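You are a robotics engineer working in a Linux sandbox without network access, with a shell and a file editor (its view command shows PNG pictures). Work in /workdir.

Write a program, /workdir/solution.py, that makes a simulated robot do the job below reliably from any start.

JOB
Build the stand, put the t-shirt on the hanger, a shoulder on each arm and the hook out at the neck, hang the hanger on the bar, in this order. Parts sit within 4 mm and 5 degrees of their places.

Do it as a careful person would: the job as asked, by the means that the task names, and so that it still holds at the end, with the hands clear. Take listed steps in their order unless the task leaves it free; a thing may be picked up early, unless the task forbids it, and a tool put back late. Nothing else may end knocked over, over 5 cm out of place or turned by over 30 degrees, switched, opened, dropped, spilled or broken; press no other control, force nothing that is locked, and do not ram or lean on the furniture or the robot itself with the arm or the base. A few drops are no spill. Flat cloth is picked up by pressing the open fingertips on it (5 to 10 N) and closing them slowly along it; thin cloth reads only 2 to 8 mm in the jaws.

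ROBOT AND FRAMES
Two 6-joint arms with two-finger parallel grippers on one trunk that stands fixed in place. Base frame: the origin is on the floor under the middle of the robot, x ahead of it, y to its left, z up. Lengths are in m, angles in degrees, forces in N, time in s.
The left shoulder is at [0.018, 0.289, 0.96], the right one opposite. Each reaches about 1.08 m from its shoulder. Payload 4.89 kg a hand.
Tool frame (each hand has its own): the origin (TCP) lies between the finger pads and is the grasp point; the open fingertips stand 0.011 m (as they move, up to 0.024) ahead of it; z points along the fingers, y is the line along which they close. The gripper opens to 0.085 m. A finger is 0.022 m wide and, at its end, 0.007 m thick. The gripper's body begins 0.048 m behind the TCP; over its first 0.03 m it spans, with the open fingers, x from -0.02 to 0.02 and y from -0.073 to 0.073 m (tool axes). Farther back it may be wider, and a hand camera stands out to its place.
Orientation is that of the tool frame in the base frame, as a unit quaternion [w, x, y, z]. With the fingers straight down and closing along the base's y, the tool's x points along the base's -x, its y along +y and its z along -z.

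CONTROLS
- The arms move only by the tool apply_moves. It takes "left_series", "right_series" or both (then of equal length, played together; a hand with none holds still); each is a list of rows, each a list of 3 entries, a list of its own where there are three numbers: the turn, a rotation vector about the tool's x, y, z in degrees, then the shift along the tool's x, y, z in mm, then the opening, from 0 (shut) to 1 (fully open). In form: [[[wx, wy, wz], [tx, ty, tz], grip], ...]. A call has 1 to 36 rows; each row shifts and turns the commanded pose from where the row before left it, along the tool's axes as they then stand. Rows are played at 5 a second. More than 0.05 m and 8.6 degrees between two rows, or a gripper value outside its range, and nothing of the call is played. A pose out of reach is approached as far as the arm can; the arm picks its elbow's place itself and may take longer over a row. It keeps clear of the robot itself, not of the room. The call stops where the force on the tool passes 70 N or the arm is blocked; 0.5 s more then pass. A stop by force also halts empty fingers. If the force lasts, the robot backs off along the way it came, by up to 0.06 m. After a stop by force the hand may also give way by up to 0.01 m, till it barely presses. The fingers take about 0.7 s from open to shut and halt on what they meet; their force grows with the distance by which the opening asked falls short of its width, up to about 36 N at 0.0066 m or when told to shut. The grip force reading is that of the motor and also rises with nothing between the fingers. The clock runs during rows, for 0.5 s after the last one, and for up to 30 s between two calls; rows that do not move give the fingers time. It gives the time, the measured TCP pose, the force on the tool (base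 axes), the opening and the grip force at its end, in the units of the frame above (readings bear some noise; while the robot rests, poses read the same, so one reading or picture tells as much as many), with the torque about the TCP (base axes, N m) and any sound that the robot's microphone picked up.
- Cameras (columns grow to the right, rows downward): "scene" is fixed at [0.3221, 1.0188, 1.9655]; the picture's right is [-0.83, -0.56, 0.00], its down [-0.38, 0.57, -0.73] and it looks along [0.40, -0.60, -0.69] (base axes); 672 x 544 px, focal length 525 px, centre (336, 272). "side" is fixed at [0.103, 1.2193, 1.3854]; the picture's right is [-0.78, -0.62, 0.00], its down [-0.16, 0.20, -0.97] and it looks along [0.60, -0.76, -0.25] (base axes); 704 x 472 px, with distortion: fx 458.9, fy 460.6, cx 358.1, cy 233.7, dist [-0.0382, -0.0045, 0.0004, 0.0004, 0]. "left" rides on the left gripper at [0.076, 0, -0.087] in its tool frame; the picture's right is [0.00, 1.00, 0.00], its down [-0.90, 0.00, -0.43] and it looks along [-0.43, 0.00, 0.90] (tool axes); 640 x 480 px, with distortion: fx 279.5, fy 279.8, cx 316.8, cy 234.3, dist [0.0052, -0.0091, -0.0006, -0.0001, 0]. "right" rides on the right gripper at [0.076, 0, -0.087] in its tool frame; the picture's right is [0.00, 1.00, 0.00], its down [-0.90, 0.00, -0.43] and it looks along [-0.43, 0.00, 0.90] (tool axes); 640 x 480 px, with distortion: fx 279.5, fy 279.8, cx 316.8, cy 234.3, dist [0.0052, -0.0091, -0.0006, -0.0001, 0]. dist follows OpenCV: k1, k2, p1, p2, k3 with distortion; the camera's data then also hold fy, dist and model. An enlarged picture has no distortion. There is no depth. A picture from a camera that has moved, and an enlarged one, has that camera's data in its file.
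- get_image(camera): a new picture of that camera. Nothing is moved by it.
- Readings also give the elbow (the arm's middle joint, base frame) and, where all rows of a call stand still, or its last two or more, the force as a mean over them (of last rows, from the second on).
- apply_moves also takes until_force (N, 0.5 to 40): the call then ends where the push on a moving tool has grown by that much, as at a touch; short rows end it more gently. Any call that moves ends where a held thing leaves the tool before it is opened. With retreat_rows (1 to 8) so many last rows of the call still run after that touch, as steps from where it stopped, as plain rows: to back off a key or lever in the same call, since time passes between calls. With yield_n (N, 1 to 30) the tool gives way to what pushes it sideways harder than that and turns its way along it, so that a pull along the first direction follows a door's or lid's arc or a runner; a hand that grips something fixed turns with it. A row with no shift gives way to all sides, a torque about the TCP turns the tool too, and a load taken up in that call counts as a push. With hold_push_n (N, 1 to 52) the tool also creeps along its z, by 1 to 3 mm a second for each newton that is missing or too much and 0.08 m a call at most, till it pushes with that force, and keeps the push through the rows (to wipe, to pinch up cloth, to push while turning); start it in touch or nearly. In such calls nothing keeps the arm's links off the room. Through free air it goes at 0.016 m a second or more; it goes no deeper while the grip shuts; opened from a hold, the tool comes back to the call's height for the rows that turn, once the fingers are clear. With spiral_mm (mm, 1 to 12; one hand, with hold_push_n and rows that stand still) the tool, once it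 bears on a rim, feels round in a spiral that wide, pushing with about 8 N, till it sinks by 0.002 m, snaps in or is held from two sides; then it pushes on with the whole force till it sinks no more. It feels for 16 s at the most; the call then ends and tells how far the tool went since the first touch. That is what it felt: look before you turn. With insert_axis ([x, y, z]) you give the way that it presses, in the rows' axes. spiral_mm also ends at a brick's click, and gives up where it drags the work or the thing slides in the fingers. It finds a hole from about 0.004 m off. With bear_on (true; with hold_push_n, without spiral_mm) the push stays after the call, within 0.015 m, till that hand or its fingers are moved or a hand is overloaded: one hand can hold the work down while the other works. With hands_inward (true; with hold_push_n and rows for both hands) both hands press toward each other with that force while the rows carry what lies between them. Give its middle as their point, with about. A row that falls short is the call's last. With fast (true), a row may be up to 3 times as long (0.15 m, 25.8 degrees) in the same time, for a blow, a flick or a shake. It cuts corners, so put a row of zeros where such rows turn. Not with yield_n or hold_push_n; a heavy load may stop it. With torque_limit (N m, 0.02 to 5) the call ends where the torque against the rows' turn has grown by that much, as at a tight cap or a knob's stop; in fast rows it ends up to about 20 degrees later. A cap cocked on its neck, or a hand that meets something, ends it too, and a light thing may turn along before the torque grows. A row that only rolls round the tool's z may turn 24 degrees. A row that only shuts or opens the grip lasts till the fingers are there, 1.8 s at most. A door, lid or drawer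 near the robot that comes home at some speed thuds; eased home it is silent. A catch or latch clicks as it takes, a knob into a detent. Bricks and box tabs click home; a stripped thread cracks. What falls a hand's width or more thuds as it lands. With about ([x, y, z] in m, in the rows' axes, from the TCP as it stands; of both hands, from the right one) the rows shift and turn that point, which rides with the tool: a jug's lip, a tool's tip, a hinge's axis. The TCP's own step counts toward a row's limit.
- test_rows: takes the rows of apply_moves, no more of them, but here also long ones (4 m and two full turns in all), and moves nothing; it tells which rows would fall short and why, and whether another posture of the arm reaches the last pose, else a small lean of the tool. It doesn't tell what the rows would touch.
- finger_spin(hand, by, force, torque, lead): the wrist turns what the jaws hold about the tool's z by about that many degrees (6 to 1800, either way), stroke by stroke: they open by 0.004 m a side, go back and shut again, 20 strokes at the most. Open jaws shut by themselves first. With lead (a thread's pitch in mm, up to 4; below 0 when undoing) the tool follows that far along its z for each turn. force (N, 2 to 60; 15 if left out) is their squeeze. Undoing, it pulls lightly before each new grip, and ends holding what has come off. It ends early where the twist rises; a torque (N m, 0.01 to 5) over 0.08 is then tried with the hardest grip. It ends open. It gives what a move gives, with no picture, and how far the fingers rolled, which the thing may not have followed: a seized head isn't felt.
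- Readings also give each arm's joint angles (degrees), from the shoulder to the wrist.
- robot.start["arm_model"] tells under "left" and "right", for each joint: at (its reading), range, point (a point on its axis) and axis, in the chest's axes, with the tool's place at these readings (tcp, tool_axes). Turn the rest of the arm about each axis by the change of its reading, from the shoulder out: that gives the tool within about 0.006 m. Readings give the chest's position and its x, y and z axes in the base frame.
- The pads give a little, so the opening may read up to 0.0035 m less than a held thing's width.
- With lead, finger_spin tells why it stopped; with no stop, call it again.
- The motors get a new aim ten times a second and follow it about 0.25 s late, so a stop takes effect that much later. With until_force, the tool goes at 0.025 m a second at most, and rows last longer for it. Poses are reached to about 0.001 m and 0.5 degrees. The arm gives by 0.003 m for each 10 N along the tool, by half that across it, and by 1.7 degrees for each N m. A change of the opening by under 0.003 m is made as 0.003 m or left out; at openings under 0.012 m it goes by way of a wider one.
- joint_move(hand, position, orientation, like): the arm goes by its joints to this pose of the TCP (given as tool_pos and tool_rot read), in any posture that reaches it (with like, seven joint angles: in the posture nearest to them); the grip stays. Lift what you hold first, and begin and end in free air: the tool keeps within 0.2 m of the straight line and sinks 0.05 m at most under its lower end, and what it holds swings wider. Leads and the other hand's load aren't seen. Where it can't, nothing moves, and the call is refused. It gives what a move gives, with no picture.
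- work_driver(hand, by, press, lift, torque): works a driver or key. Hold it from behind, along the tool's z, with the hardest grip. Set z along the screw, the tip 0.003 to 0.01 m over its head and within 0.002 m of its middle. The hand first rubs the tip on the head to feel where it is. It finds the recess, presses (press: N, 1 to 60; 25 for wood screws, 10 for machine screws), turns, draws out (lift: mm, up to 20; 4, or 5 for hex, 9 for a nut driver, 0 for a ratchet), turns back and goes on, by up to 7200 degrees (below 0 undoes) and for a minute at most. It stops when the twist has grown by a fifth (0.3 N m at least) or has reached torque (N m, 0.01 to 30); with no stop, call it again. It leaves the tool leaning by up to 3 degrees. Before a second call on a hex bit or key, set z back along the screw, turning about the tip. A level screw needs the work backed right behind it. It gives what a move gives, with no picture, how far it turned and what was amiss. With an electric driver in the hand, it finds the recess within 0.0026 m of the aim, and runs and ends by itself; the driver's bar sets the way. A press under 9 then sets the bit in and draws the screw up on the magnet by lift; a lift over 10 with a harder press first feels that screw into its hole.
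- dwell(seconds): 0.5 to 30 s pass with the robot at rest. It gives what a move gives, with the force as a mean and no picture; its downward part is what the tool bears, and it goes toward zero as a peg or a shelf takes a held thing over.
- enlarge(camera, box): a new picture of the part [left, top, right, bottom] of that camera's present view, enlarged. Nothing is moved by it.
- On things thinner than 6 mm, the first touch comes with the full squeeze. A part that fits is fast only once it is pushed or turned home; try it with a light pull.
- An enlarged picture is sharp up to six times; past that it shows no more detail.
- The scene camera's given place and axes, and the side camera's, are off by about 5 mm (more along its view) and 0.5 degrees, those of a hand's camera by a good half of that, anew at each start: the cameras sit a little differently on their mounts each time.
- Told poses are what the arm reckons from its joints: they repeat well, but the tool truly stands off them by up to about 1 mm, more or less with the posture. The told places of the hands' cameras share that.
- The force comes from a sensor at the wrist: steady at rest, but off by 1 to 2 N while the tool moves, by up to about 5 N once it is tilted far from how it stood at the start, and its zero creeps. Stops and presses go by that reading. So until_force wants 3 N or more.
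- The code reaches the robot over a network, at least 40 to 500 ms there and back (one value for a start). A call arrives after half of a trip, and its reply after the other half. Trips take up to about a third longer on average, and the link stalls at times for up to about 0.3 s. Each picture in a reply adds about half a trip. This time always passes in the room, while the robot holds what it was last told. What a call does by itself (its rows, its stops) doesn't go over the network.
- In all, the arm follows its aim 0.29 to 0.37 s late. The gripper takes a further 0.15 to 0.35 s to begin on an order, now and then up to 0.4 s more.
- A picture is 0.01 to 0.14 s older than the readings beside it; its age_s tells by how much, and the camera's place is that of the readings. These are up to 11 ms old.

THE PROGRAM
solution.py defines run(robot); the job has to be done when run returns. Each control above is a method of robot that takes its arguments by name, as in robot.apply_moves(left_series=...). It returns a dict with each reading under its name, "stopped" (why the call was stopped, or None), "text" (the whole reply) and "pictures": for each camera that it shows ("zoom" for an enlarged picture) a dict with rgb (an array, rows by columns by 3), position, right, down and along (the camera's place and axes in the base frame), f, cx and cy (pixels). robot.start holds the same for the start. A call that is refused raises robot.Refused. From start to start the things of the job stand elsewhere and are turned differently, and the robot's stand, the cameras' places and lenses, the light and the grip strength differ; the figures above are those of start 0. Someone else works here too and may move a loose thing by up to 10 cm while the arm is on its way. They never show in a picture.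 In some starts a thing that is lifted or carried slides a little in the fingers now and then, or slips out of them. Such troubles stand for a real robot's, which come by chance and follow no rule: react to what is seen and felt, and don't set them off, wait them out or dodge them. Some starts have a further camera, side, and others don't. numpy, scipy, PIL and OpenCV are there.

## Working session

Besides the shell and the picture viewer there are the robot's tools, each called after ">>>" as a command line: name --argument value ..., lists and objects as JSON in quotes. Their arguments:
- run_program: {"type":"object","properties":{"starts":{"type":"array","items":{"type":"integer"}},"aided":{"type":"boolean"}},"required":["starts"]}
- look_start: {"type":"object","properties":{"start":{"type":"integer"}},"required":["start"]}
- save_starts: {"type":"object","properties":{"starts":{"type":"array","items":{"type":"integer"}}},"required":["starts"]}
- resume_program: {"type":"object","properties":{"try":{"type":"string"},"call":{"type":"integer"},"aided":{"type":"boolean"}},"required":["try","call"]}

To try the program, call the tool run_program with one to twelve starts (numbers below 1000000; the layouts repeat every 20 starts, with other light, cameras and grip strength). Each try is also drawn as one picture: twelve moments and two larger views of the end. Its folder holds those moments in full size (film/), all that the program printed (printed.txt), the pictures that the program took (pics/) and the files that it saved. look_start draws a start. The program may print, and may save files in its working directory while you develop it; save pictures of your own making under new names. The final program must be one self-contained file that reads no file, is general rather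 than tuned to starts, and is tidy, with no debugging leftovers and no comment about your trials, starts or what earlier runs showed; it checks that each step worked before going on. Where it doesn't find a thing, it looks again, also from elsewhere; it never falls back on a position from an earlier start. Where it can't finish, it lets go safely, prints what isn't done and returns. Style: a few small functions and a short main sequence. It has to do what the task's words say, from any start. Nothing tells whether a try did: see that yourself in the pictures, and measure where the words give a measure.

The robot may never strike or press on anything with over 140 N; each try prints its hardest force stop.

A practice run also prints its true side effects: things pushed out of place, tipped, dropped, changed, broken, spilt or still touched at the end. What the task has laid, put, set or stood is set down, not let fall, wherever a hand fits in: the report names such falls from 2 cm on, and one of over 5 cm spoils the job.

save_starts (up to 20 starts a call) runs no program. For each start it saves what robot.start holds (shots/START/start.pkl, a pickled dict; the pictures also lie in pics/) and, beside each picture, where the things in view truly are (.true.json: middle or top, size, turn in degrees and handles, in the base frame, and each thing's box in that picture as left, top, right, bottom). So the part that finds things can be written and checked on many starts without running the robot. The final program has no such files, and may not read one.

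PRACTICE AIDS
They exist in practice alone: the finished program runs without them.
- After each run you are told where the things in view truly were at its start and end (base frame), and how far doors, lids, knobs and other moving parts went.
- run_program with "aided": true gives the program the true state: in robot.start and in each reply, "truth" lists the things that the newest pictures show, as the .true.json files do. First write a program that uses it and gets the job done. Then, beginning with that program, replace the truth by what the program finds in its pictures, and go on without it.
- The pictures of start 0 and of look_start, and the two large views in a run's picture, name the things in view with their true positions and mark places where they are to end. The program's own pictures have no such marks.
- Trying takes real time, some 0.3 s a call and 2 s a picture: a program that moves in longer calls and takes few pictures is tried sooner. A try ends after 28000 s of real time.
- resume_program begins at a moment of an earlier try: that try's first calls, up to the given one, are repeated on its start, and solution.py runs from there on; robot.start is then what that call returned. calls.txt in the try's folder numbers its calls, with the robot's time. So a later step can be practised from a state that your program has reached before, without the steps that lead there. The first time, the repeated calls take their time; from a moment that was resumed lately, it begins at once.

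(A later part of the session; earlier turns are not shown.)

>>> run_program --starts '[381,383,386,387,389,391,392,393,396,397,398,399]'

```text
start 381: the program ran to its end; ended at 1259 s after 557 calls; force stops 0; side effects: none; picture: runs/046_start381/film.png
truly, at the start (base frame, m): rail base middle [0.846, -0.191, 0.751], turned -90.0 degrees; steel tube middle [0.82, -0.505, 0.746], turned -100.0 degrees; steel tube middle [0.805, -0.588, 0.746], turned -100.0 degrees; tube joiner middle [0.551, -0.188, 0.758], turned -159.0 degrees; side hook middle [0.736, 0.078, 0.731], turned 166.0 degrees; post head middle [0.603, -0.012, 0.756], turned -25.0 degrees; steel tube middle [0.812, -0.547, 0.746], turned -100.0 degrees; steel tube middle [0.797, -0.629, 0.746], turned -100.0 degrees; tube joiner middle [0.631, -0.283, 0.758], turned 46.0 degrees; side hook middle [0.606, -0.069, 0.731], turned -164.0 degrees; post head middle [0.571, -0.258, 0.756], turned 177.0 degrees; top bar middle [0.79, -0.671, 0.746], turned -10.0 degrees; end knob middle [0.754, 0.193, 0.732], turned -142.0 degrees; end knob middle [0.625, -0.143, 0.732], turned 176.0 degrees; t-shirt middle [0.629, 0.29, 0.755], its own corners (two of the hem, then the upper outer ends) [[0.596, 0.273, 0.734], [0.562, 0.302, 0.721], [0.607, 0.245, 0.721], [0.542, 0.357, 0.721]], the middle of its top edge [0.671, 0.305, 0.722], 15% lying open; hanger middle [0.984, 0.307, 0.742], turned -97.0 degrees
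truly, at the end (base frame, m): rail base middle [0.846, -0.191, 0.751], turned -90.0 degrees; steel tube middle [0.847, 0.009, 0.899], turned -28.0 degrees; steel tube middle [0.848, 0.01, 1.24], turned -32.0 degrees; tube joiner middle [0.847, 0.01, 1.07], turned -141.0 degrees; side hook middle [0.845, -0.416, 1.117], turned -87.0 degrees; post head middle [0.842, -0.39, 1.409], turned -56.0 degrees; steel tube middle [0.844, -0.391, 0.899], turned -98.0 degrees; steel tube middle [0.843, -0.39, 1.24], turned -98.0 degrees; tube joiner middle [0.844, -0.39, 1.07], turned 30.0 degrees; side hook middle [0.847, 0.035, 1.117], turned 92.0 degrees; post head middle [0.849, 0.01, 1.409], turned -158.0 degrees; top bar middle [0.845, -0.19, 1.424], turned 89.0 degrees; end knob middle [0.849, 0.01, 1.448], turned 146.0 degrees; end knob middle [0.842, -0.39, 1.448], turned -179.0 degrees; t-shirt middle [0.846, -0.19, 1.068], its own corners (two of the hem, then the upper outer ends) [[0.687, -0.208, 0.787], [0.997, -0.162, 0.782], [1.063, -0.137, 1.142], [0.62, -0.193, 1.161]], the middle of its top edge [0.855, -0.182, 1.317], 12% lying open; hanger middle [0.847, -0.188, 1.339], turned -176.0 degrees

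start 383: the program ran to its end; ended at 1310 s after 542 calls; force stops 0; side effects: none; picture: runs/046_start383/film.png
truly, at the start (base frame, m): rail base middle [0.856, 0.036, 0.751], turned -79.0 degrees; steel tube middle [0.825, -0.268, 0.746], turned -99.0 degrees; steel tube middle [0.812, -0.351, 0.746], turned -99.0 degrees; tube joiner middle [0.606, -0.311, 0.758], turned 42.0 degrees; side hook middle [0.599, 0.352, 0.731], turned 38.0 degrees; post head middle [0.652, -0.025, 0.756], turned 159.0 degrees; steel tube middle [0.819, -0.31, 0.746], turned -99.0 degrees; steel tube middle [0.806, -0.393, 0.746], turned -99.0 degrees; tube joiner middle [0.615, -0.198, 0.758], turned 77.0 degrees; side hook middle [0.618, 0.165, 0.731], turned -11.0 degrees; post head middle [0.595, 0.042, 0.756], turned -31.0 degrees; top bar middle [0.8, -0.434, 0.746], turned -9.0 degrees; end knob middle [0.589, -0.108, 0.732], turned -118.0 degrees; end knob middle [0.762, 0.325, 0.732], turned -164.0 degrees; t-shirt middle [0.679, 0.49, 0.755], its own corners (two of the hem, then the upper outer ends) [[0.646, 0.473, 0.734], [0.612, 0.502, 0.721], [0.657, 0.445, 0.721], [0.592, 0.557, 0.721]], the middle of its top edge [0.721, 0.505, 0.722], 15% lying open; hanger middle [0.987, 0.521, 0.742], turned -107.0 degrees
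truly, at the end (base frame, m): rail base middle [0.856, 0.036, 0.751], turned -79.0 degrees; steel tube middle [0.819, 0.232, 0.899], turned 89.0 degrees; steel tube middle [0.819, 0.233, 1.24], turned -13.0 degrees; tube joiner middle [0.893, -0.161, 1.07], turned 46.0 degrees; side hook middle [0.899, -0.186, 1.117], turned -77.0 degrees; post head middle [0.819, 0.233, 1.409], turned -179.0 degrees; steel tube middle [0.892, -0.161, 0.899], turned -86.0 degrees; steel tube middle [0.894, -0.161, 1.24], turned -85.0 degrees; tube joiner middle [0.819, 0.233, 1.07], turned 112.0 degrees; side hook middle [0.814, 0.258, 1.117], turned 101.0 degrees; post head middle [0.894, -0.161, 1.409], turned -50.0 degrees; top bar middle [0.856, 0.036, 1.424], turned 101.0 degrees; end knob middle [0.894, -0.161, 1.448], turned -166.0 degrees; end knob middle [0.819, 0.233, 1.448], turned 167.0 degrees; t-shirt middle [0.856, 0.035, 1.067], its own corners (two of the hem, then the upper outer ends) [[0.704, -0.03, 0.781], [1.008, 0.088, 0.783], [1.041, 0.146, 1.148], [0.647, -0.024, 1.151]], the middle of its top edge [0.858, 0.042, 1.315], 11% lying open; hanger middle [0.856, 0.036, 1.339], turned -161.0 degrees

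start 386: the program ran to its end; ended at 1676 s after 721 calls; force stops 0; side effects: none; picture: runs/046_start386/film.png
truly, at the start (base frame, m): rail base middle [0.947, -0.068, 0.751], turned -85.0 degrees; steel tube middle [0.824, -0.35, 0.746], turned -92.0 degrees; steel tube middle [0.82, -0.433, 0.746], turned -92.0 degrees; tube joiner middle [0.763, -0.196, 0.758], turned 134.0 degrees; side hook middle [0.676, 0.257, 0.731], turned -161.0 degrees; post head middle [0.666, -0.204, 0.756], turned 33.0 degrees; steel tube middle [0.822, -0.391, 0.746], turned -92.0 degrees; steel tube middle [0.819, -0.475, 0.746], turned -92.0 degrees; tube joiner middle [0.695, -0.109, 0.758], turned 95.0 degrees; side hook middle [0.73, 0.014, 0.731], turned -164.0 degrees; post head middle [0.61, 0.024, 0.756], turned 55.0 degrees; top bar middle [0.817, -0.517, 0.746], turned -2.0 degrees; end knob middle [0.83, 0.294, 0.732], turned 112.0 degrees; end knob middle [0.679, 0.164, 0.732], turned -95.0 degrees; t-shirt middle [0.729, 0.39, 0.755], its own corners (two of the hem, then the upper outer ends) [[0.696, 0.373, 0.734], [0.662, 0.402, 0.721], [0.707, 0.345, 0.721], [0.642, 0.457, 0.721]], the middle of its top edge [0.771, 0.405, 0.722], 15% lying open; hanger middle [1.007, 0.406, 0.742], turned -90.0 degrees
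truly, at the end (base frame, m): rail base middle [0.948, -0.068, 0.751], turned -85.0 degrees; steel tube middle [0.929, 0.131, 0.899], turned -32.0 degrees; steel tube middle [0.93, 0.131, 1.24], turned -18.0 degrees; tube joiner middle [0.966, -0.268, 1.07], turned 119.0 degrees; side hook middle [0.927, 0.156, 1.117], turned 97.0 degrees; post head middle [0.932, 0.131, 1.409], turned 60.0 degrees; steel tube middle [0.967, -0.268, 0.899], turned -94.0 degrees; steel tube middle [0.967, -0.268, 1.24], turned -94.0 degrees; tube joiner middle [0.929, 0.131, 1.07], turned 109.0 degrees; side hook middle [0.969, -0.293, 1.117], turned -83.0 degrees; post head middle [0.967, -0.268, 1.409], turned 29.0 degrees; top bar middle [0.949, -0.068, 1.424], turned 95.0 degrees; end knob middle [0.932, 0.131, 1.448], turned 160.0 degrees; end knob middle [0.967, -0.268, 1.448], turned -172.0 degrees; t-shirt middle [0.948, -0.065, 1.067], its own corners (two of the hem, then the upper outer ends) [[0.789, -0.103, 0.778], [1.099, -0.038, 0.785], [1.165, 0.023, 1.161], [0.719, -0.1, 1.144]], the middle of its top edge [0.944, -0.059, 1.315], 10% lying open; hanger middle [0.948, -0.064, 1.339], turned -168.0 degrees

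start 387: the program ran to its end; ended at 1080 s after 444 calls; force stops 0; side effects: cr hanger was dropped, not set down; picture: runs/046_start387/film.png
truly, at the start (base frame, m): rail base middle [0.906, -0.087, 0.751], turned -91.0 degrees; steel tube middle [0.848, -0.406, 0.746], turned -72.0 degrees; steel tube middle [0.875, -0.486, 0.746], turned -72.0 degrees; tube joiner middle [0.691, -0.111, 0.758], turned 82.0 degrees; side hook middle [0.691, 0.234, 0.731], turned 100.0 degrees; post head middle [0.629, 0.164, 0.756], turned 148.0 degrees; steel tube middle [0.861, -0.446, 0.746], turned -72.0 degrees; steel tube middle [0.888, -0.525, 0.746], turned -72.0 degrees; tube joiner middle [0.634, -0.219, 0.758], turned 113.0 degrees; side hook middle [0.686, 0.077, 0.731], turned -143.0 degrees; post head middle [0.677, 0.006, 0.756], turned 97.0 degrees; top bar middle [0.901, -0.565, 0.746], turned 18.0 degrees; end knob middle [0.826, 0.212, 0.732], turned 62.0 degrees; end knob middle [0.635, -0.288, 0.732], turned -77.0 degrees; t-shirt middle [0.729, 0.39, 0.755], its own corners (two of the hem, then the upper outer ends) [[0.696, 0.373, 0.734], [0.662, 0.402, 0.721], [0.707, 0.345, 0.721], [0.642, 0.457, 0.721]], the middle of its top edge [0.771, 0.405, 0.722], 15% lying open; hanger middle [0.991, 0.378, 0.742], turned -88.0 degrees
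truly, at the end (base frame, m): rail base middle [0.906, -0.087, 0.751], turned -91.0 degrees; steel tube middle [0.91, 0.113, 0.899], turned -35.0 degrees; steel tube middle [0.911, 0.113, 1.24], turned -178.0 degrees; tube joiner middle [0.91, 0.113, 1.07], turned 103.0 degrees; side hook middle [0.902, -0.313, 1.117], turned -91.0 degrees; post head middle [0.903, -0.287, 1.409], turned 111.0 degrees; steel tube middle [0.901, -0.287, 0.899], turned -92.0 degrees; steel tube middle [0.903, -0.287, 1.24], turned 109.0 degrees; tube joiner middle [0.902, -0.287, 1.07], turned 103.0 degrees; side hook middle [0.911, 0.138, 1.117], turned 89.0 degrees; post head middle [0.912, 0.113, 1.409], turned 108.0 degrees; top bar middle [0.908, -0.087, 1.424], turned 89.0 degrees; end knob middle [0.912, 0.113, 1.448], turned 163.0 degrees; end knob middle [0.903, -0.287, 1.448], turned -172.0 degrees; t-shirt middle [0.637, 0.026, 0.711], its own corners (two of the hem, then the upper outer ends) [[0.591, 0.013, 0.502], [0.581, -0.022, 0.721], [0.81, 0.029, 0.721], [0.479, -0.007, 0.717]], the middle of its top edge [0.759, -0.018, 0.752], 22% lying open; hanger middle [0.691, -0.05, 0.739], turned -168.0 degrees

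start 389: the program ran to its end; ended at 1275 s after 531 calls; force stops 0; side effects: none; picture: runs/046_start389/film.png
truly, at the start (base frame, m): rail base middle [0.915, -0.058, 0.751], turned -87.0 degrees; steel tube middle [0.836, -0.399, 0.746], turned -99.0 degrees; steel tube middle [0.822, -0.482, 0.746], turned -99.0 degrees; tube joiner middle [0.628, -0.267, 0.758], turned -98.0 degrees; side hook middle [0.639, 0.267, 0.731], turned -156.0 degrees; post head middle [0.633, 0.117, 0.756], turned -66.0 degrees; steel tube middle [0.829, -0.441, 0.746], turned -99.0 degrees; steel tube middle [0.816, -0.524, 0.746], turned -99.0 degrees; tube joiner middle [0.624, -0.132, 0.758], turned -156.0 degrees; side hook middle [0.717, 0.074, 0.731], turned 11.0 degrees; post head middle [0.615, -0.041, 0.756], turned -31.0 degrees; top bar middle [0.809, -0.565, 0.746], turned -9.0 degrees; end knob middle [0.694, -0.057, 0.732], turned -77.0 degrees; end knob middle [0.699, -0.193, 0.732], turned 98.0 degrees; t-shirt middle [0.729, 0.39, 0.755], its own corners (two of the hem, then the upper outer ends) [[0.696, 0.373, 0.734], [0.662, 0.402, 0.721], [0.707, 0.345, 0.721], [0.642, 0.457, 0.721]], the middle of its top edge [0.771, 0.405, 0.722], 15% lying open; hanger middle [0.994, 0.387, 0.742], turned -105.0 degrees
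truly, at the end (base frame, m): rail base middle [0.915, -0.058, 0.751], turned -87.0 degrees; steel tube middle [0.904, 0.142, 0.899], turned -17.0 degrees; steel tube middle [0.902, 0.142, 1.24], turned -18.0 degrees; tube joiner middle [0.926, -0.258, 1.07], turned -101.0 degrees; side hook middle [0.928, -0.283, 1.117], turned -84.0 degrees; post head middle [0.925, -0.259, 1.409], turned -98.0 degrees; steel tube middle [0.925, -0.258, 0.899], turned -90.0 degrees; steel tube middle [0.925, -0.259, 1.24], turned -89.0 degrees; tube joiner middle [0.904, 0.142, 1.07], turned -129.0 degrees; side hook middle [0.902, 0.167, 1.118], turned 94.0 degrees; post head middle [0.901, 0.141, 1.409], turned -7.0 degrees; top bar middle [0.913, -0.059, 1.424], turned 93.0 degrees; end knob middle [0.901, 0.141, 1.448], turned 162.0 degrees; end knob middle [0.925, -0.259, 1.448], turned -171.0 degrees; t-shirt middle [0.914, -0.058, 1.067], its own corners (two of the hem, then the upper outer ends) [[0.755, -0.096, 0.781], [1.067, -0.037, 0.781], [1.09, 0.03, 1.149], [0.701, -0.076, 1.15]], the middle of its top edge [0.916, -0.051, 1.315], 10% lying open; hanger middle [0.912, -0.057, 1.339], turned -169.0 degrees

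start 391: the program ran to its end; ended at 1443 s after 538 calls; force stops 0; side effects: none; picture: runs/046_start391/film.png
truly, at the start (base frame, m): rail base middle [0.901, -0.022, 0.751], turned -84.0 degrees; steel tube middle [0.722, -0.319, 0.746], turned -95.0 degrees; steel tube middle [0.714, -0.403, 0.746], turned -95.0 degrees; tube joiner middle [0.579, -0.046, 0.758], turned 108.0 degrees; side hook middle [0.661, 0.289, 0.731], turned -171.0 degrees; post head middle [0.693, 0.211, 0.756], turned 38.0 degrees; steel tube middle [0.718, -0.361, 0.746], turned -95.0 degrees; steel tube middle [0.71, -0.445, 0.746], turned -95.0 degrees; tube joiner middle [0.602, -0.229, 0.758], turned 92.0 degrees; side hook middle [0.688, 0.061, 0.731], turned 152.0 degrees; post head middle [0.602, 0.065, 0.756], turned 39.0 degrees; top bar middle [0.706, -0.486, 0.746], turned -5.0 degrees; end knob middle [0.708, -0.043, 0.732], turned -41.0 degrees; end knob middle [0.599, -0.147, 0.732], turned -152.0 degrees; t-shirt middle [0.679, 0.44, 0.755], its own corners (two of the hem, then the upper outer ends) [[0.646, 0.423, 0.734], [0.612, 0.452, 0.721], [0.657, 0.395, 0.721], [0.592, 0.507, 0.721]], the middle of its top edge [0.721, 0.455, 0.722], 15% lying open; hanger middle [0.92, 0.479, 0.742], turned -98.0 degrees
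truly, at the end (base frame, m): rail base middle [0.901, -0.022, 0.751], turned -84.0 degrees; steel tube middle [0.879, 0.177, 0.899], turned 85.0 degrees; steel tube middle [0.879, 0.178, 1.24], turned -15.0 degrees; tube joiner middle [0.879, 0.177, 1.07], turned 138.0 degrees; side hook middle [0.927, -0.246, 1.118], turned -83.0 degrees; post head middle [0.925, -0.22, 1.409], turned -150.0 degrees; steel tube middle [0.923, -0.221, 0.899], turned -88.0 degrees; steel tube middle [0.924, -0.221, 1.24], turned -83.0 degrees; tube joiner middle [0.924, -0.221, 1.07], turned 82.0 degrees; side hook middle [0.875, 0.202, 1.118], turned 97.0 degrees; post head middle [0.879, 0.178, 1.409], turned 54.0 degrees; top bar middle [0.902, -0.021, 1.424], turned 97.0 degrees; end knob middle [0.879, 0.178, 1.448], turned 168.0 degrees; end knob middle [0.925, -0.22, 1.448], turned -164.0 degrees; t-shirt middle [0.903, -0.018, 1.067], its own corners (two of the hem, then the upper outer ends) [[0.75, -0.058, 0.784], [1.055, 0.008, 0.781], [1.097, 0.071, 1.146], [0.668, -0.05, 1.158]], the middle of its top edge [0.906, -0.011, 1.315], 11% lying open; hanger middle [0.9, -0.018, 1.339], turned -168.0 degrees

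start 392: the program ran to its end; ended at 1192 s after 541 calls; force stops 0; side effects: none; picture: runs/046_start392/film.png
truly, at the start (base frame, m): rail base middle [0.888, 0.003, 0.751], turned -86.0 degrees; steel tube middle [0.799, -0.341, 0.746], turned -98.0 degrees; steel tube middle [0.787, -0.424, 0.746], turned -98.0 degrees; tube joiner middle [0.667, -0.083, 0.758], turned 2.0 degrees; side hook middle [0.581, 0.193, 0.731], turned 139.0 degrees; post head middle [0.707, 0.103, 0.756], turned -75.0 degrees; steel tube middle [0.793, -0.382, 0.746], turned -98.0 degrees; steel tube middle [0.78, -0.465, 0.746], turned -98.0 degrees; tube joiner middle [0.575, -0.275, 0.758], turned 94.0 degrees; side hook middle [0.624, 0.071, 0.731], turned -159.0 degrees; post head middle [0.625, -0.149, 0.756], turned -9.0 degrees; top bar middle [0.774, -0.507, 0.746], turned -8.0 degrees; end knob middle [0.726, 0.284, 0.732], turned -157.0 degrees; end knob middle [0.705, 0.003, 0.732], turned -31.0 degrees; t-shirt middle [0.679, 0.44, 0.755], its own corners (two of the hem, then the upper outer ends) [[0.646, 0.423, 0.734], [0.612, 0.452, 0.721], [0.657, 0.395, 0.721], [0.592, 0.507, 0.721]], the middle of its top edge [0.721, 0.455, 0.722], 15% lying open; hanger middle [1.012, 0.449, 0.742], turned -88.0 degrees
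truly, at the end (base frame, m): rail base middle [0.888, 0.003, 0.751], turned -86.0 degrees; steel tube middle [0.875, 0.203, 0.899], turned -30.0 degrees; steel tube middle [0.875, 0.203, 1.24], turned -18.0 degrees; tube joiner middle [0.875, 0.203, 1.07], turned 20.0 degrees; side hook middle [0.903, -0.222, 1.118], turned -87.0 degrees; post head middle [0.904, -0.196, 1.409], turned -104.0 degrees; steel tube middle [0.901, -0.196, 0.899], turned -86.0 degrees; steel tube middle [0.903, -0.197, 1.24], turned -89.0 degrees; tube joiner middle [0.901, -0.197, 1.07], turned 91.0 degrees; side hook middle [0.873, 0.228, 1.117], turned 94.0 degrees; post head middle [0.876, 0.203, 1.409], turned 6.0 degrees; top bar middle [0.89, 0.003, 1.424], turned 94.0 degrees; end knob middle [0.876, 0.203, 1.448], turned 155.0 degrees; end knob middle [0.904, -0.196, 1.448], turned -166.0 degrees; t-shirt middle [0.888, 0.005, 1.068], its own corners (two of the hem, then the upper outer ends) [[0.729, -0.038, 0.783], [1.043, 0.051, 0.786], [1.101, 0.085, 1.151], [0.653, -0.033, 1.157]], the middle of its top edge [0.89, 0.012, 1.317], 11% lying open; hanger middle [0.888, 0.006, 1.339], turned -169.0 degrees

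start 393: the program ran to its end; ended at 1109 s after 461 calls; force stops 0; side effects: none; picture: runs/046_start393/film.png
truly, at the start (base frame, m): rail base middle [0.927, -0.067, 0.751], turned -91.0 degrees; steel tube middle [0.936, -0.385, 0.746], turned -106.0 degrees; steel tube middle [0.913, -0.466, 0.746], turned -106.0 degrees; tube joiner middle [0.685, -0.362, 0.758], turned -106.0 degrees; side hook middle [0.693, 0.154, 0.731], turned 17.0 degrees; post head middle [0.763, 0.026, 0.756], turned 8.0 degrees; steel tube middle [0.925, -0.425, 0.746], turned -106.0 degrees; steel tube middle [0.902, -0.506, 0.746], turned -106.0 degrees; tube joiner middle [0.672, -0.178, 0.758], turned -143.0 degrees; side hook middle [0.675, -0.056, 0.731], turned -11.0 degrees; post head middle [0.659, -0.288, 0.756], turned 102.0 degrees; top bar middle [0.89, -0.546, 0.746], turned -16.0 degrees; end knob middle [0.594, -0.068, 0.732], turned 83.0 degrees; end knob middle [0.696, -0.113, 0.732], turned 77.0 degrees; t-shirt middle [0.729, 0.39, 0.755], its own corners (two of the hem, then the upper outer ends) [[0.696, 0.373, 0.734], [0.662, 0.402, 0.721], [0.707, 0.345, 0.721], [0.642, 0.457, 0.721]], the middle of its top edge [0.771, 0.405, 0.722], 15% lying open; hanger middle [0.999, 0.378, 0.742], turned -78.0 degrees
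truly, at the end (base frame, m): rail base middle [0.927, -0.067, 0.751], turned -91.0 degrees; steel tube middle [0.929, 0.133, 0.899], turned -49.0 degrees; steel tube middle [0.931, 0.134, 1.24], turned -49.0 degrees; tube joiner middle [0.923, -0.266, 1.07], turned -102.0 degrees; side hook middle [0.923, -0.292, 1.117], turned -91.0 degrees; post head middle [0.924, -0.267, 1.409], turned -23.0 degrees; steel tube middle [0.923, -0.266, 0.899], turned -53.0 degrees; steel tube middle [0.924, -0.266, 1.24], turned -92.0 degrees; tube joiner middle [0.93, 0.134, 1.07], turned -117.0 degrees; side hook middle [0.93, 0.159, 1.117], turned 91.0 degrees; post head middle [0.931, 0.134, 1.409], turned 141.0 degrees; top bar middle [0.928, -0.067, 1.424], turned 89.0 degrees; end knob middle [0.931, 0.134, 1.448], turned -169.0 degrees; end knob middle [0.924, -0.267, 1.448], turned -172.0 degrees; t-shirt middle [0.928, -0.065, 1.069], its own corners (two of the hem, then the upper outer ends) [[0.795, -0.11, 0.786], [1.071, -0.041, 0.783], [1.159, -0.03, 1.148], [0.679, -0.103, 1.163]], the middle of its top edge [0.933, -0.056, 1.312], 12% lying open; hanger middle [0.927, -0.064, 1.339], turned -176.0 degrees

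start 396: the program ran to its end; ended at 1178 s after 459 calls; force stops 0; side effects: none; picture: runs/046_start396/film.png
truly, at the start (base frame, m): rail base middle [0.915, 0.01, 0.751], turned -88.0 degrees; steel tube middle [0.781, -0.299, 0.746], turned -99.0 degrees; steel tube middle [0.768, -0.382, 0.746], turned -99.0 degrees; tube joiner middle [0.606, -0.146, 0.758], turned -57.0 degrees; side hook middle [0.582, 0.128, 0.731], turned -69.0 degrees; post head middle [0.633, 0.003, 0.756], turned -35.0 degrees; steel tube middle [0.774, -0.34, 0.746], turned -99.0 degrees; steel tube middle [0.761, -0.423, 0.746], turned -99.0 degrees; tube joiner middle [0.713, -0.148, 0.758], turned -42.0 degrees; side hook middle [0.704, 0.043, 0.731], turned 68.0 degrees; post head middle [0.673, -0.062, 0.756], turned -80.0 degrees; top bar middle [0.755, -0.465, 0.746], turned -9.0 degrees; end knob middle [0.742, 0.278, 0.732], turned 118.0 degrees; end knob middle [0.713, 0.193, 0.732], turned -64.0 degrees; t-shirt middle [0.679, 0.44, 0.755], its own corners (two of the hem, then the upper outer ends) [[0.646, 0.423, 0.734], [0.612, 0.452, 0.721], [0.657, 0.395, 0.721], [0.592, 0.507, 0.721]], the middle of its top edge [0.721, 0.455, 0.722], 15% lying open; hanger middle [0.967, 0.482, 0.742], turned -101.0 degrees
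truly, at the end (base frame, m): rail base middle [0.915, 0.01, 0.751], turned -88.0 degrees; steel tube middle [0.909, 0.21, 0.899], turned 85.0 degrees; steel tube middle [0.91, 0.21, 1.24], turned -14.0 degrees; tube joiner middle [0.909, 0.21, 1.07], turned -25.0 degrees; side hook middle [0.923, -0.215, 1.117], turned -89.0 degrees; post head middle [0.922, -0.191, 1.409], turned -54.0 degrees; steel tube middle [0.922, -0.19, 0.899], turned -86.0 degrees; steel tube middle [0.922, -0.19, 1.24], turned -87.0 degrees; tube joiner middle [0.922, -0.19, 1.07], turned -52.0 degrees; side hook middle [0.91, 0.235, 1.117], turned 90.0 degrees; post head middle [0.91, 0.21, 1.409], turned -54.0 degrees; top bar middle [0.916, 0.01, 1.424], turned 92.0 degrees; end knob middle [0.91, 0.21, 1.448], turned 167.0 degrees; end knob middle [0.922, -0.191, 1.448], turned -165.0 degrees; t-shirt middle [0.915, 0.008, 1.07], its own corners (two of the hem, then the upper outer ends) [[0.8, -0.075, 0.793], [1.047, 0.05, 0.78], [1.142, 0.088, 1.14], [0.684, -0.091, 1.175]], the middle of its top edge [0.925, 0.022, 1.309], 12% lying open; hanger middle [0.916, 0.009, 1.339], turned -162.0 degrees

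start 397: the program ran to its end; ended at 1524 s after 540 calls; force stops 0; side effects: none; picture: runs/046_start397/film.png
truly, at the start (base frame, m): rail base middle [0.91, -0.022, 0.751], turned -91.0 degrees; steel tube middle [0.869, -0.35, 0.746], turned -109.0 degrees; steel tube middle [0.842, -0.43, 0.746], turned -109.0 degrees; tube joiner middle [0.586, -0.051, 0.758], turned -75.0 degrees; side hook middle [0.616, 0.185, 0.731], turned 61.0 degrees; post head middle [0.68, -0.215, 0.756], turned -137.0 degrees; steel tube middle [0.856, -0.39, 0.746], turned -109.0 degrees; steel tube middle [0.828, -0.469, 0.746], turned -109.0 degrees; tube joiner middle [0.627, -0.282, 0.758], turned -169.0 degrees; side hook middle [0.641, 0.008, 0.731], turned -88.0 degrees; post head middle [0.593, 0.0, 0.756], turned 57.0 degrees; top bar middle [0.815, -0.509, 0.746], turned -19.0 degrees; end knob middle [0.696, 0.287, 0.732], turned -158.0 degrees; end knob middle [0.689, -0.068, 0.732], turned -129.0 degrees; t-shirt middle [0.679, 0.44, 0.755], its own corners (two of the hem, then the upper outer ends) [[0.646, 0.423, 0.734], [0.612, 0.452, 0.721], [0.657, 0.395, 0.721], [0.592, 0.507, 0.721]], the middle of its top edge [0.721, 0.455, 0.722], 15% lying open; hanger middle [0.956, 0.479, 0.742], turned -75.0 degrees
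truly, at the end (base frame, m): rail base middle [0.91, -0.022, 0.751], turned -91.0 degrees; steel tube middle [0.916, 0.178, 0.899], turned -33.0 degrees; steel tube middle [0.916, 0.179, 1.24], turned -19.0 degrees; tube joiner middle [0.915, 0.178, 1.07], turned -66.0 degrees; side hook middle [0.906, -0.247, 1.117], turned -91.0 degrees; post head middle [0.917, 0.179, 1.409], turned -98.0 degrees; steel tube middle [0.906, -0.222, 0.899], turned -87.0 degrees; steel tube middle [0.908, -0.222, 1.24], turned -87.0 degrees; tube joiner middle [0.907, -0.222, 1.07], turned -167.0 degrees; side hook middle [0.918, 0.203, 1.117], turned 84.0 degrees; post head middle [0.91, -0.221, 1.409], turned 38.0 degrees; top bar middle [0.913, -0.021, 1.424], turned 89.0 degrees; end knob middle [0.917, 0.179, 1.448], turned 168.0 degrees; end knob middle [0.91, -0.221, 1.448], turned -167.0 degrees; t-shirt middle [0.913, -0.02, 1.069], its own corners (two of the hem, then the upper outer ends) [[0.768, -0.076, 0.791], [1.048, -0.013, 0.78], [1.144, 0.015, 1.138], [0.665, -0.063, 1.173]], the middle of its top edge [0.925, -0.01, 1.31], 12% lying open; hanger middle [0.913, -0.019, 1.339], turned -177.0 degrees

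start 398: the program ran to its end; ended at 1341 s after 488 calls; force stops 0; side effects: none; picture: runs/046_start398/film.png
truly, at the start (base frame, m): rail base middle [0.916, -0.052, 0.751], turned -87.0 degrees; steel tube middle [0.789, -0.367, 0.746], turned -96.0 degrees; steel tube middle [0.78, -0.45, 0.746], turned -96.0 degrees; tube joiner middle [0.712, -0.055, 0.758], turned -129.0 degrees; side hook middle [0.759, 0.232, 0.731], turned 14.0 degrees; post head middle [0.613, 0.11, 0.756], turned -83.0 degrees; steel tube middle [0.785, -0.409, 0.746], turned -96.0 degrees; steel tube middle [0.776, -0.492, 0.746], turned -96.0 degrees; tube joiner middle [0.631, -0.099, 0.758], turned 137.0 degrees; side hook middle [0.673, 0.032, 0.731], turned 139.0 degrees; post head middle [0.584, 0.174, 0.756], turned -172.0 degrees; top bar middle [0.771, -0.534, 0.746], turned -6.0 degrees; end knob middle [0.577, 0.289, 0.732], turned -178.0 degrees; end knob middle [0.637, -0.158, 0.732], turned -29.0 degrees; t-shirt middle [0.679, 0.39, 0.755], its own corners (two of the hem, then the upper outer ends) [[0.646, 0.373, 0.734], [0.612, 0.402, 0.721], [0.657, 0.345, 0.721], [0.592, 0.457, 0.721]], the middle of its top edge [0.721, 0.405, 0.722], 15% lying open; hanger middle [0.956, 0.388, 0.742], turned -81.0 degrees
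truly, at the end (base frame, m): rail base middle [0.916, -0.052, 0.751], turned -87.0 degrees; steel tube middle [0.906, 0.148, 0.899], turned -31.0 degrees; steel tube middle [0.905, 0.148, 1.24], turned -17.0 degrees; tube joiner middle [0.906, 0.148, 1.07], turned -111.0 degrees; side hook middle [0.927, -0.277, 1.117], turned -87.0 degrees; post head middle [0.905, 0.148, 1.409], turned -73.0 degrees; steel tube middle [0.926, -0.252, 0.899], turned -91.0 degrees; steel tube middle [0.925, -0.252, 1.24], turned -89.0 degrees; tube joiner middle [0.926, -0.252, 1.07], turned 120.0 degrees; side hook middle [0.905, 0.173, 1.117], turned 92.0 degrees; post head middle [0.924, -0.253, 1.409], turned 152.0 degrees; top bar middle [0.914, -0.053, 1.424], turned 93.0 degrees; end knob middle [0.904, 0.148, 1.448], turned 164.0 degrees; end knob middle [0.924, -0.253, 1.448], turned -171.0 degrees; t-shirt middle [0.914, -0.053, 1.067], its own corners (two of the hem, then the upper outer ends) [[0.751, -0.087, 0.78], [1.062, -0.023, 0.784], [1.136, 0.016, 1.152], [0.698, -0.07, 1.149]], the middle of its top edge [0.915, -0.046, 1.315], 10% lying open; hanger middle [0.917, -0.051, 1.339], turned -170.0 degrees

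start 399: the program ran to its end; ended at 1336 s after 592 calls; force stops 0; side effects: cr top on the floor; picture: runs/046_start399/film.png
truly, at the start (base frame, m): rail base middle [0.939, -0.061, 0.751], turned -91.0 degrees; steel tube middle [0.951, -0.386, 0.746], turned -107.0 degrees; steel tube middle [0.926, -0.466, 0.746], turned -107.0 degrees; tube joiner middle [0.661, -0.293, 0.758], turned -12.0 degrees; side hook middle [0.733, 0.158, 0.731], turned -161.0 degrees; post head middle [0.722, -0.18, 0.756], turned -165.0 degrees; steel tube middle [0.939, -0.426, 0.746], turned -107.0 degrees; steel tube middle [0.914, -0.506, 0.746], turned -107.0 degrees; tube joiner middle [0.736, -0.322, 0.758], turned -112.0 degrees; side hook middle [0.725, 0.093, 0.731], turned -163.0 degrees; post head middle [0.744, -0.087, 0.756], turned -109.0 degrees; top bar middle [0.901, -0.546, 0.746], turned -17.0 degrees; end knob middle [0.614, 0.078, 0.732], turned 86.0 degrees; end knob middle [0.741, -0.034, 0.732], turned 30.0 degrees; t-shirt middle [0.729, 0.39, 0.755], its own corners (two of the hem, then the upper outer ends) [[0.696, 0.373, 0.734], [0.662, 0.402, 0.721], [0.707, 0.345, 0.721], [0.642, 0.457, 0.721]], the middle of its top edge [0.771, 0.405, 0.722], 15% lying open; hanger middle [0.985, 0.389, 0.742], turned -86.0 degrees
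truly, at the end (base frame, m): rail base middle [0.939, -0.061, 0.751], turned -91.0 degrees; steel tube middle [0.943, 0.139, 0.899], turned -47.0 degrees; steel tube middle [0.944, 0.14, 1.24], turned -48.0 degrees; tube joiner middle [0.944, 0.14, 1.07], turned 20.0 degrees; side hook middle [0.933, -0.286, 1.118], turned -93.0 degrees; post head middle [0.945, 0.14, 1.409], turned -130.0 degrees; steel tube middle [0.934, -0.26, 0.899], turned 151.0 degrees; steel tube middle [0.935, -0.26, 1.24], turned -91.0 degrees; tube joiner middle [0.934, -0.26, 1.07], turned -102.0 degrees; side hook middle [0.945, 0.165, 1.117], turned 88.0 degrees; post head middle [0.936, -0.26, 1.409], turned -133.0 degrees; top bar middle [0.94, -0.06, 1.424], turned 89.0 degrees; end knob middle [0.945, 0.14, 1.448], turned 170.0 degrees; end knob middle [0.936, -0.26, 1.448], turned -169.0 degrees; t-shirt middle [0.546, 0.577, 0.014], its own corners (two of the hem, then the upper outer ends) [[0.751, 0.698, 0.007], [0.541, 0.704, 0.002], [0.292, 0.528, 0.001], [0.666, 0.438, 0.006]], the middle of its top edge [0.525, 0.443, 0.002], 41% lying open; hanger middle [0.985, 0.392, 0.742], turned -89.0 degrees
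```

```bash
cd /workdir; for s in 387 399; do echo "== $s"; cat runs/046_start$s/printed.txt | tail -8 | cut -c1-300; grep -n "build_stand" runs/046_start$s/log.txt | head -1; awk '/build_stand/{f=1} f' runs/046_start$s/log.txt | cut -c1-260; done
```

```text
== 387
68:[13:17:19 t=916.4] build_stand gaps 0.0852 0.0848 neckR [None] 
[13:17:19 t=916.4] build_stand gaps 0.0852 0.0848 neckR [None] 
[13:17:19 t=916.4] state  
[13:17:22 t=920.6] sleeve [0.63 0.48 0.73] err [None] 
[13:22:10 t=943.8] hoist_sleeve gaps 0.0024 0.0848 neckR [None] 
[13:23:30 t=948.4] neck az -97 [0.63 0.99 1.15] 
[13:25:30 t=954.2] pinch_collar gaps 0.0024 0.0016 neckR [None] -> True
[13:29:50 t=965.6] lay_down gaps 0.0516 0.0016 neckR [None] 
[13:36:14 t=983.9] pick left hanger 1.00 err unseen gap 0.0067 #143:86 86
[13:36:14 t=983.9] fetch_hanger gaps 0.0067 0.0016 neckR [None] tcp [-356,-39,-411] FL [0.39 1.3  0.7 ] 
[13:41:05 t=996.8] square_grip gaps 0.0065 0.0016 neckR [None] tcp [-408,8,-412] FL [ 0.11 -1.19 -0.82] 
[13:43:04 t=1001.8] measure_hanger [0.0,0.1,-0.0] [ 6.7 -0.  -3.3] gaps 0.006 0.0016 neckR [None] tcp [-107,-7,-210] FL [-0.41  1.52 -0.57] #145:87
[13:46:01 t=1008.6]   lead 10/10 tension 21.4 gap 0.0019 
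[13:47:53 t=1012.5]   lead 10/10 tension 6.0 gap 0.0032 
[13:48:01 t=1012.5] stretch gaps 0.0103 0.0032 neckR [None] tcp [221,17,-59] FL [5.46 2.38 2.57] -> True
[13:50:30 t=1018.2] free_tip gaps 0.0079 0.0029 neckR [None] tcp [211,17,-49] FL [22.36  1.54 -5.26] 
[13:50:32 t=1018.2] thread gaps 0.0079 0.0029 neckR [None] tcp [211,17,-49] FL [22.36  1.54 -5.26] 
[13:51:31 t=1020.4]   lead 2/2 tension 0.7 gap 0.0016 
[13:52:38 t=1022.7]   lead 1/1 tension 0.3 gap 0.0016 
[13:54:20 t=1026.9]   lead 3/3 tension 1.8 gap 0.0016 
[13:55:24 t=1030.0]   lead 1/1 tension 0.7 gap 0.0016 
[13:56:20 t=1032.7] lift_shirt gaps 0.0065 0.0168 neckR [None] tcp [131,65,-12] FL [0.85 0.19 0.57] 
[13:59:54 t=1044.0] !! the hanger is not where the right hand reached for it; trying again 
[14:03:00 t=1054.1] pass_hanger gaps 0.0268 0.0048 neckR [None] tcp [-37,14,44] FL [-0.31 -0.4   0.77] 
[14:04:25 t=1059.4] measure_hook [0.0,0.0,-0.0] [-0. -0. -0.] gaps 0.0848 0.0048 neckR [None] tcp [-37,14,44] FL [ 0.07 -0.8   0.3 ] #146:26
[14:04:32 t=1059.4] !! the shirt does not sit on both arms of the hanger; not done: put the shirt on the hanger, hang the hanger on the bar, set the loaded stand true 
[14:08:31 t=1079.7] state  
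== 399
67:[13:17:35 t=936.4] build_stand gaps 0.0851 0.0851 neckR [None] 
[13:17:35 t=936.4] build_stand gaps 0.0851 0.0851 neckR [None] 
[13:17:35 t=936.4] state  
[13:17:39 t=941.0] sleeve [0.63 0.48 0.73] err [None] 
[13:21:03 t=961.0] hoist_sleeve gaps 0.002 0.0851 neckR [None] 
[13:22:16 t=965.3] neck az -124 [0.2  0.6  0.88] 
[13:25:06 t=974.8] neck az -87 [0.93 0.97 1.06] 
[13:27:56 t=984.5] pinch_collar gaps 0.002 0.02 neckR [None] -> False
[13:29:32 t=990.0] neck az -87 [1.01 0.4  0.  ] 
[13:32:43 t=1000.1] pinch_collar gaps 0.002 0.02 neckR [None] -> False
[13:34:05 t=1005.4] neck none [0.86 0.1  0.  ] 
[13:37:27 t=1016.9] neck none [0.1  0.24 0.37] 
[13:41:02 t=1026.8] neck none [0.   0.   0.13] 
[13:47:37 t=1045.2] neck none [0.03 0.02 0.02] 
[13:50:39 t=1055.4] neck none [0.08 0.06 0.12] 
[13:53:30 t=1065.4] neck az -106 [ 0.82  0.72 -0.  ] 
[13:56:12 t=1074.8] pinch_collar gaps 0.002 0.02 neckR [None] -> False
[13:57:43 t=1081.5] neck none [0.19 0.13 0.15] 
[14:00:51 t=1093.2] neck none [0.05 0.11 0.26] 
[14:03:43 t=1103.0] neck none [0.02 0.02 0.  ] 
[14:08:27 t=1120.5] neck none [0.01 0.02 0.03] 
[14:10:45 t=1130.5] neck none [0.   0.08 0.04] 
[14:12:23 t=1140.8] neck none [0.12 0.17 0.13] 
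[14:15:38 t=1159.1] put_sleeve_down gaps 0.022 0.0851 neckR [None] 
[14:15:38 t=1159.1] !! the neck is not in sight; trying again 
[14:15:43 t=1165.3] sleeve [0.7  0.64 0.73] err [None] 
[14:17:32 t=1183.2] hoist_sleeve gaps 0.0016 0.0851 neckR [None] 
[14:18:06 t=1187.4] neck none [0.2  0.02 0.  ] 
[14:19:25 t=1197.7] neck none [0.27 0.38 0.28] 
[14:20:42 t=1207.5] neck az -121 [0.37 0.85 0.37] 
[14:22:11 t=1216.9] pinch_collar gaps 0.0016 0.02 neckR [None] -> False
[14:23:02 t=1223.0] neck az -111 [0.43 0.53 0.46] 
[14:24:00 t=1229.6] pinch_collar gaps 0.0016 0.002 neckR [None] -> True
[14:26:22 t=1241.0] lay_down gaps 0.0508 0.002 neckR [None] 
[14:29:33 t=1258.8] pick left hanger 1.00 err unseen gap 0.0068 #136:77 78
[14:29:33 t=1258.8] fetch_hanger gaps 0.0068 0.002 neckR [None] tcp [-351,-38,-392] FL [0.08 1.4  0.3 ] 
[14:32:04 t=1272.9] square_grip gaps 0.0065 0.002 neckR [None] tcp [-407,9,-416] FL [ 0.56  0.06 -1.97] 
[14:33:20 t=1279.7] measure_hanger [0.0,-0.0,-0.0] [ 6.9  0.  -3.9] gaps 0.0065 0.002 neckR [None] tcp [-104,-10,-208] FL [0.04 1.23 0.15] #138:87
[14:34:48 t=1286.7]   lead 10/10 tension 18.3 gap 0.0023 
[14:35:36 t=1290.0]    stop stopped in row 14 (right hand): the held thing left the tool; the commanded pose is now the measured one [] 
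[14:35:36 t=1290.0]   lead 8/10 tension 1.0 gap 0.0 
[14:35:40 t=1290.0] stretch gaps 0.0065 0.0 neckR [None] tcp [237,21,-74] FL [1.02 0.51 0.11] -> False
[14:35:45 t=1290.0] stretch gaps 0.0065 0.0 neckR [None] tcp [237,21,-74] FL [1.02 0.51 0.11] -> False
[14:35:51 t=1290.0] stretch gaps 0.0065 0.0 neckR [None] tcp [237,21,-74] FL [1.02 0.51 0.11] -> False
[14:35:56 t=1290.0] stretch gaps 0.0065 0.0 neckR [None] tcp [237,21,-74] FL [1.02 0.51 0.11] -> False
[14:37:06 t=1298.5]   lead 10/10 tension 1.4 gap 0.0 
[14:40:56 t=1332.0] put_hanger_back gaps 0.0268 0.0 neckR [None] 
[14:40:58 t=1336.0] !! the hanger does not go into the shirt; trying again 
[14:40:58 t=1336.0] !! LATE 
[14:40:58 t=1336.0] state  
```

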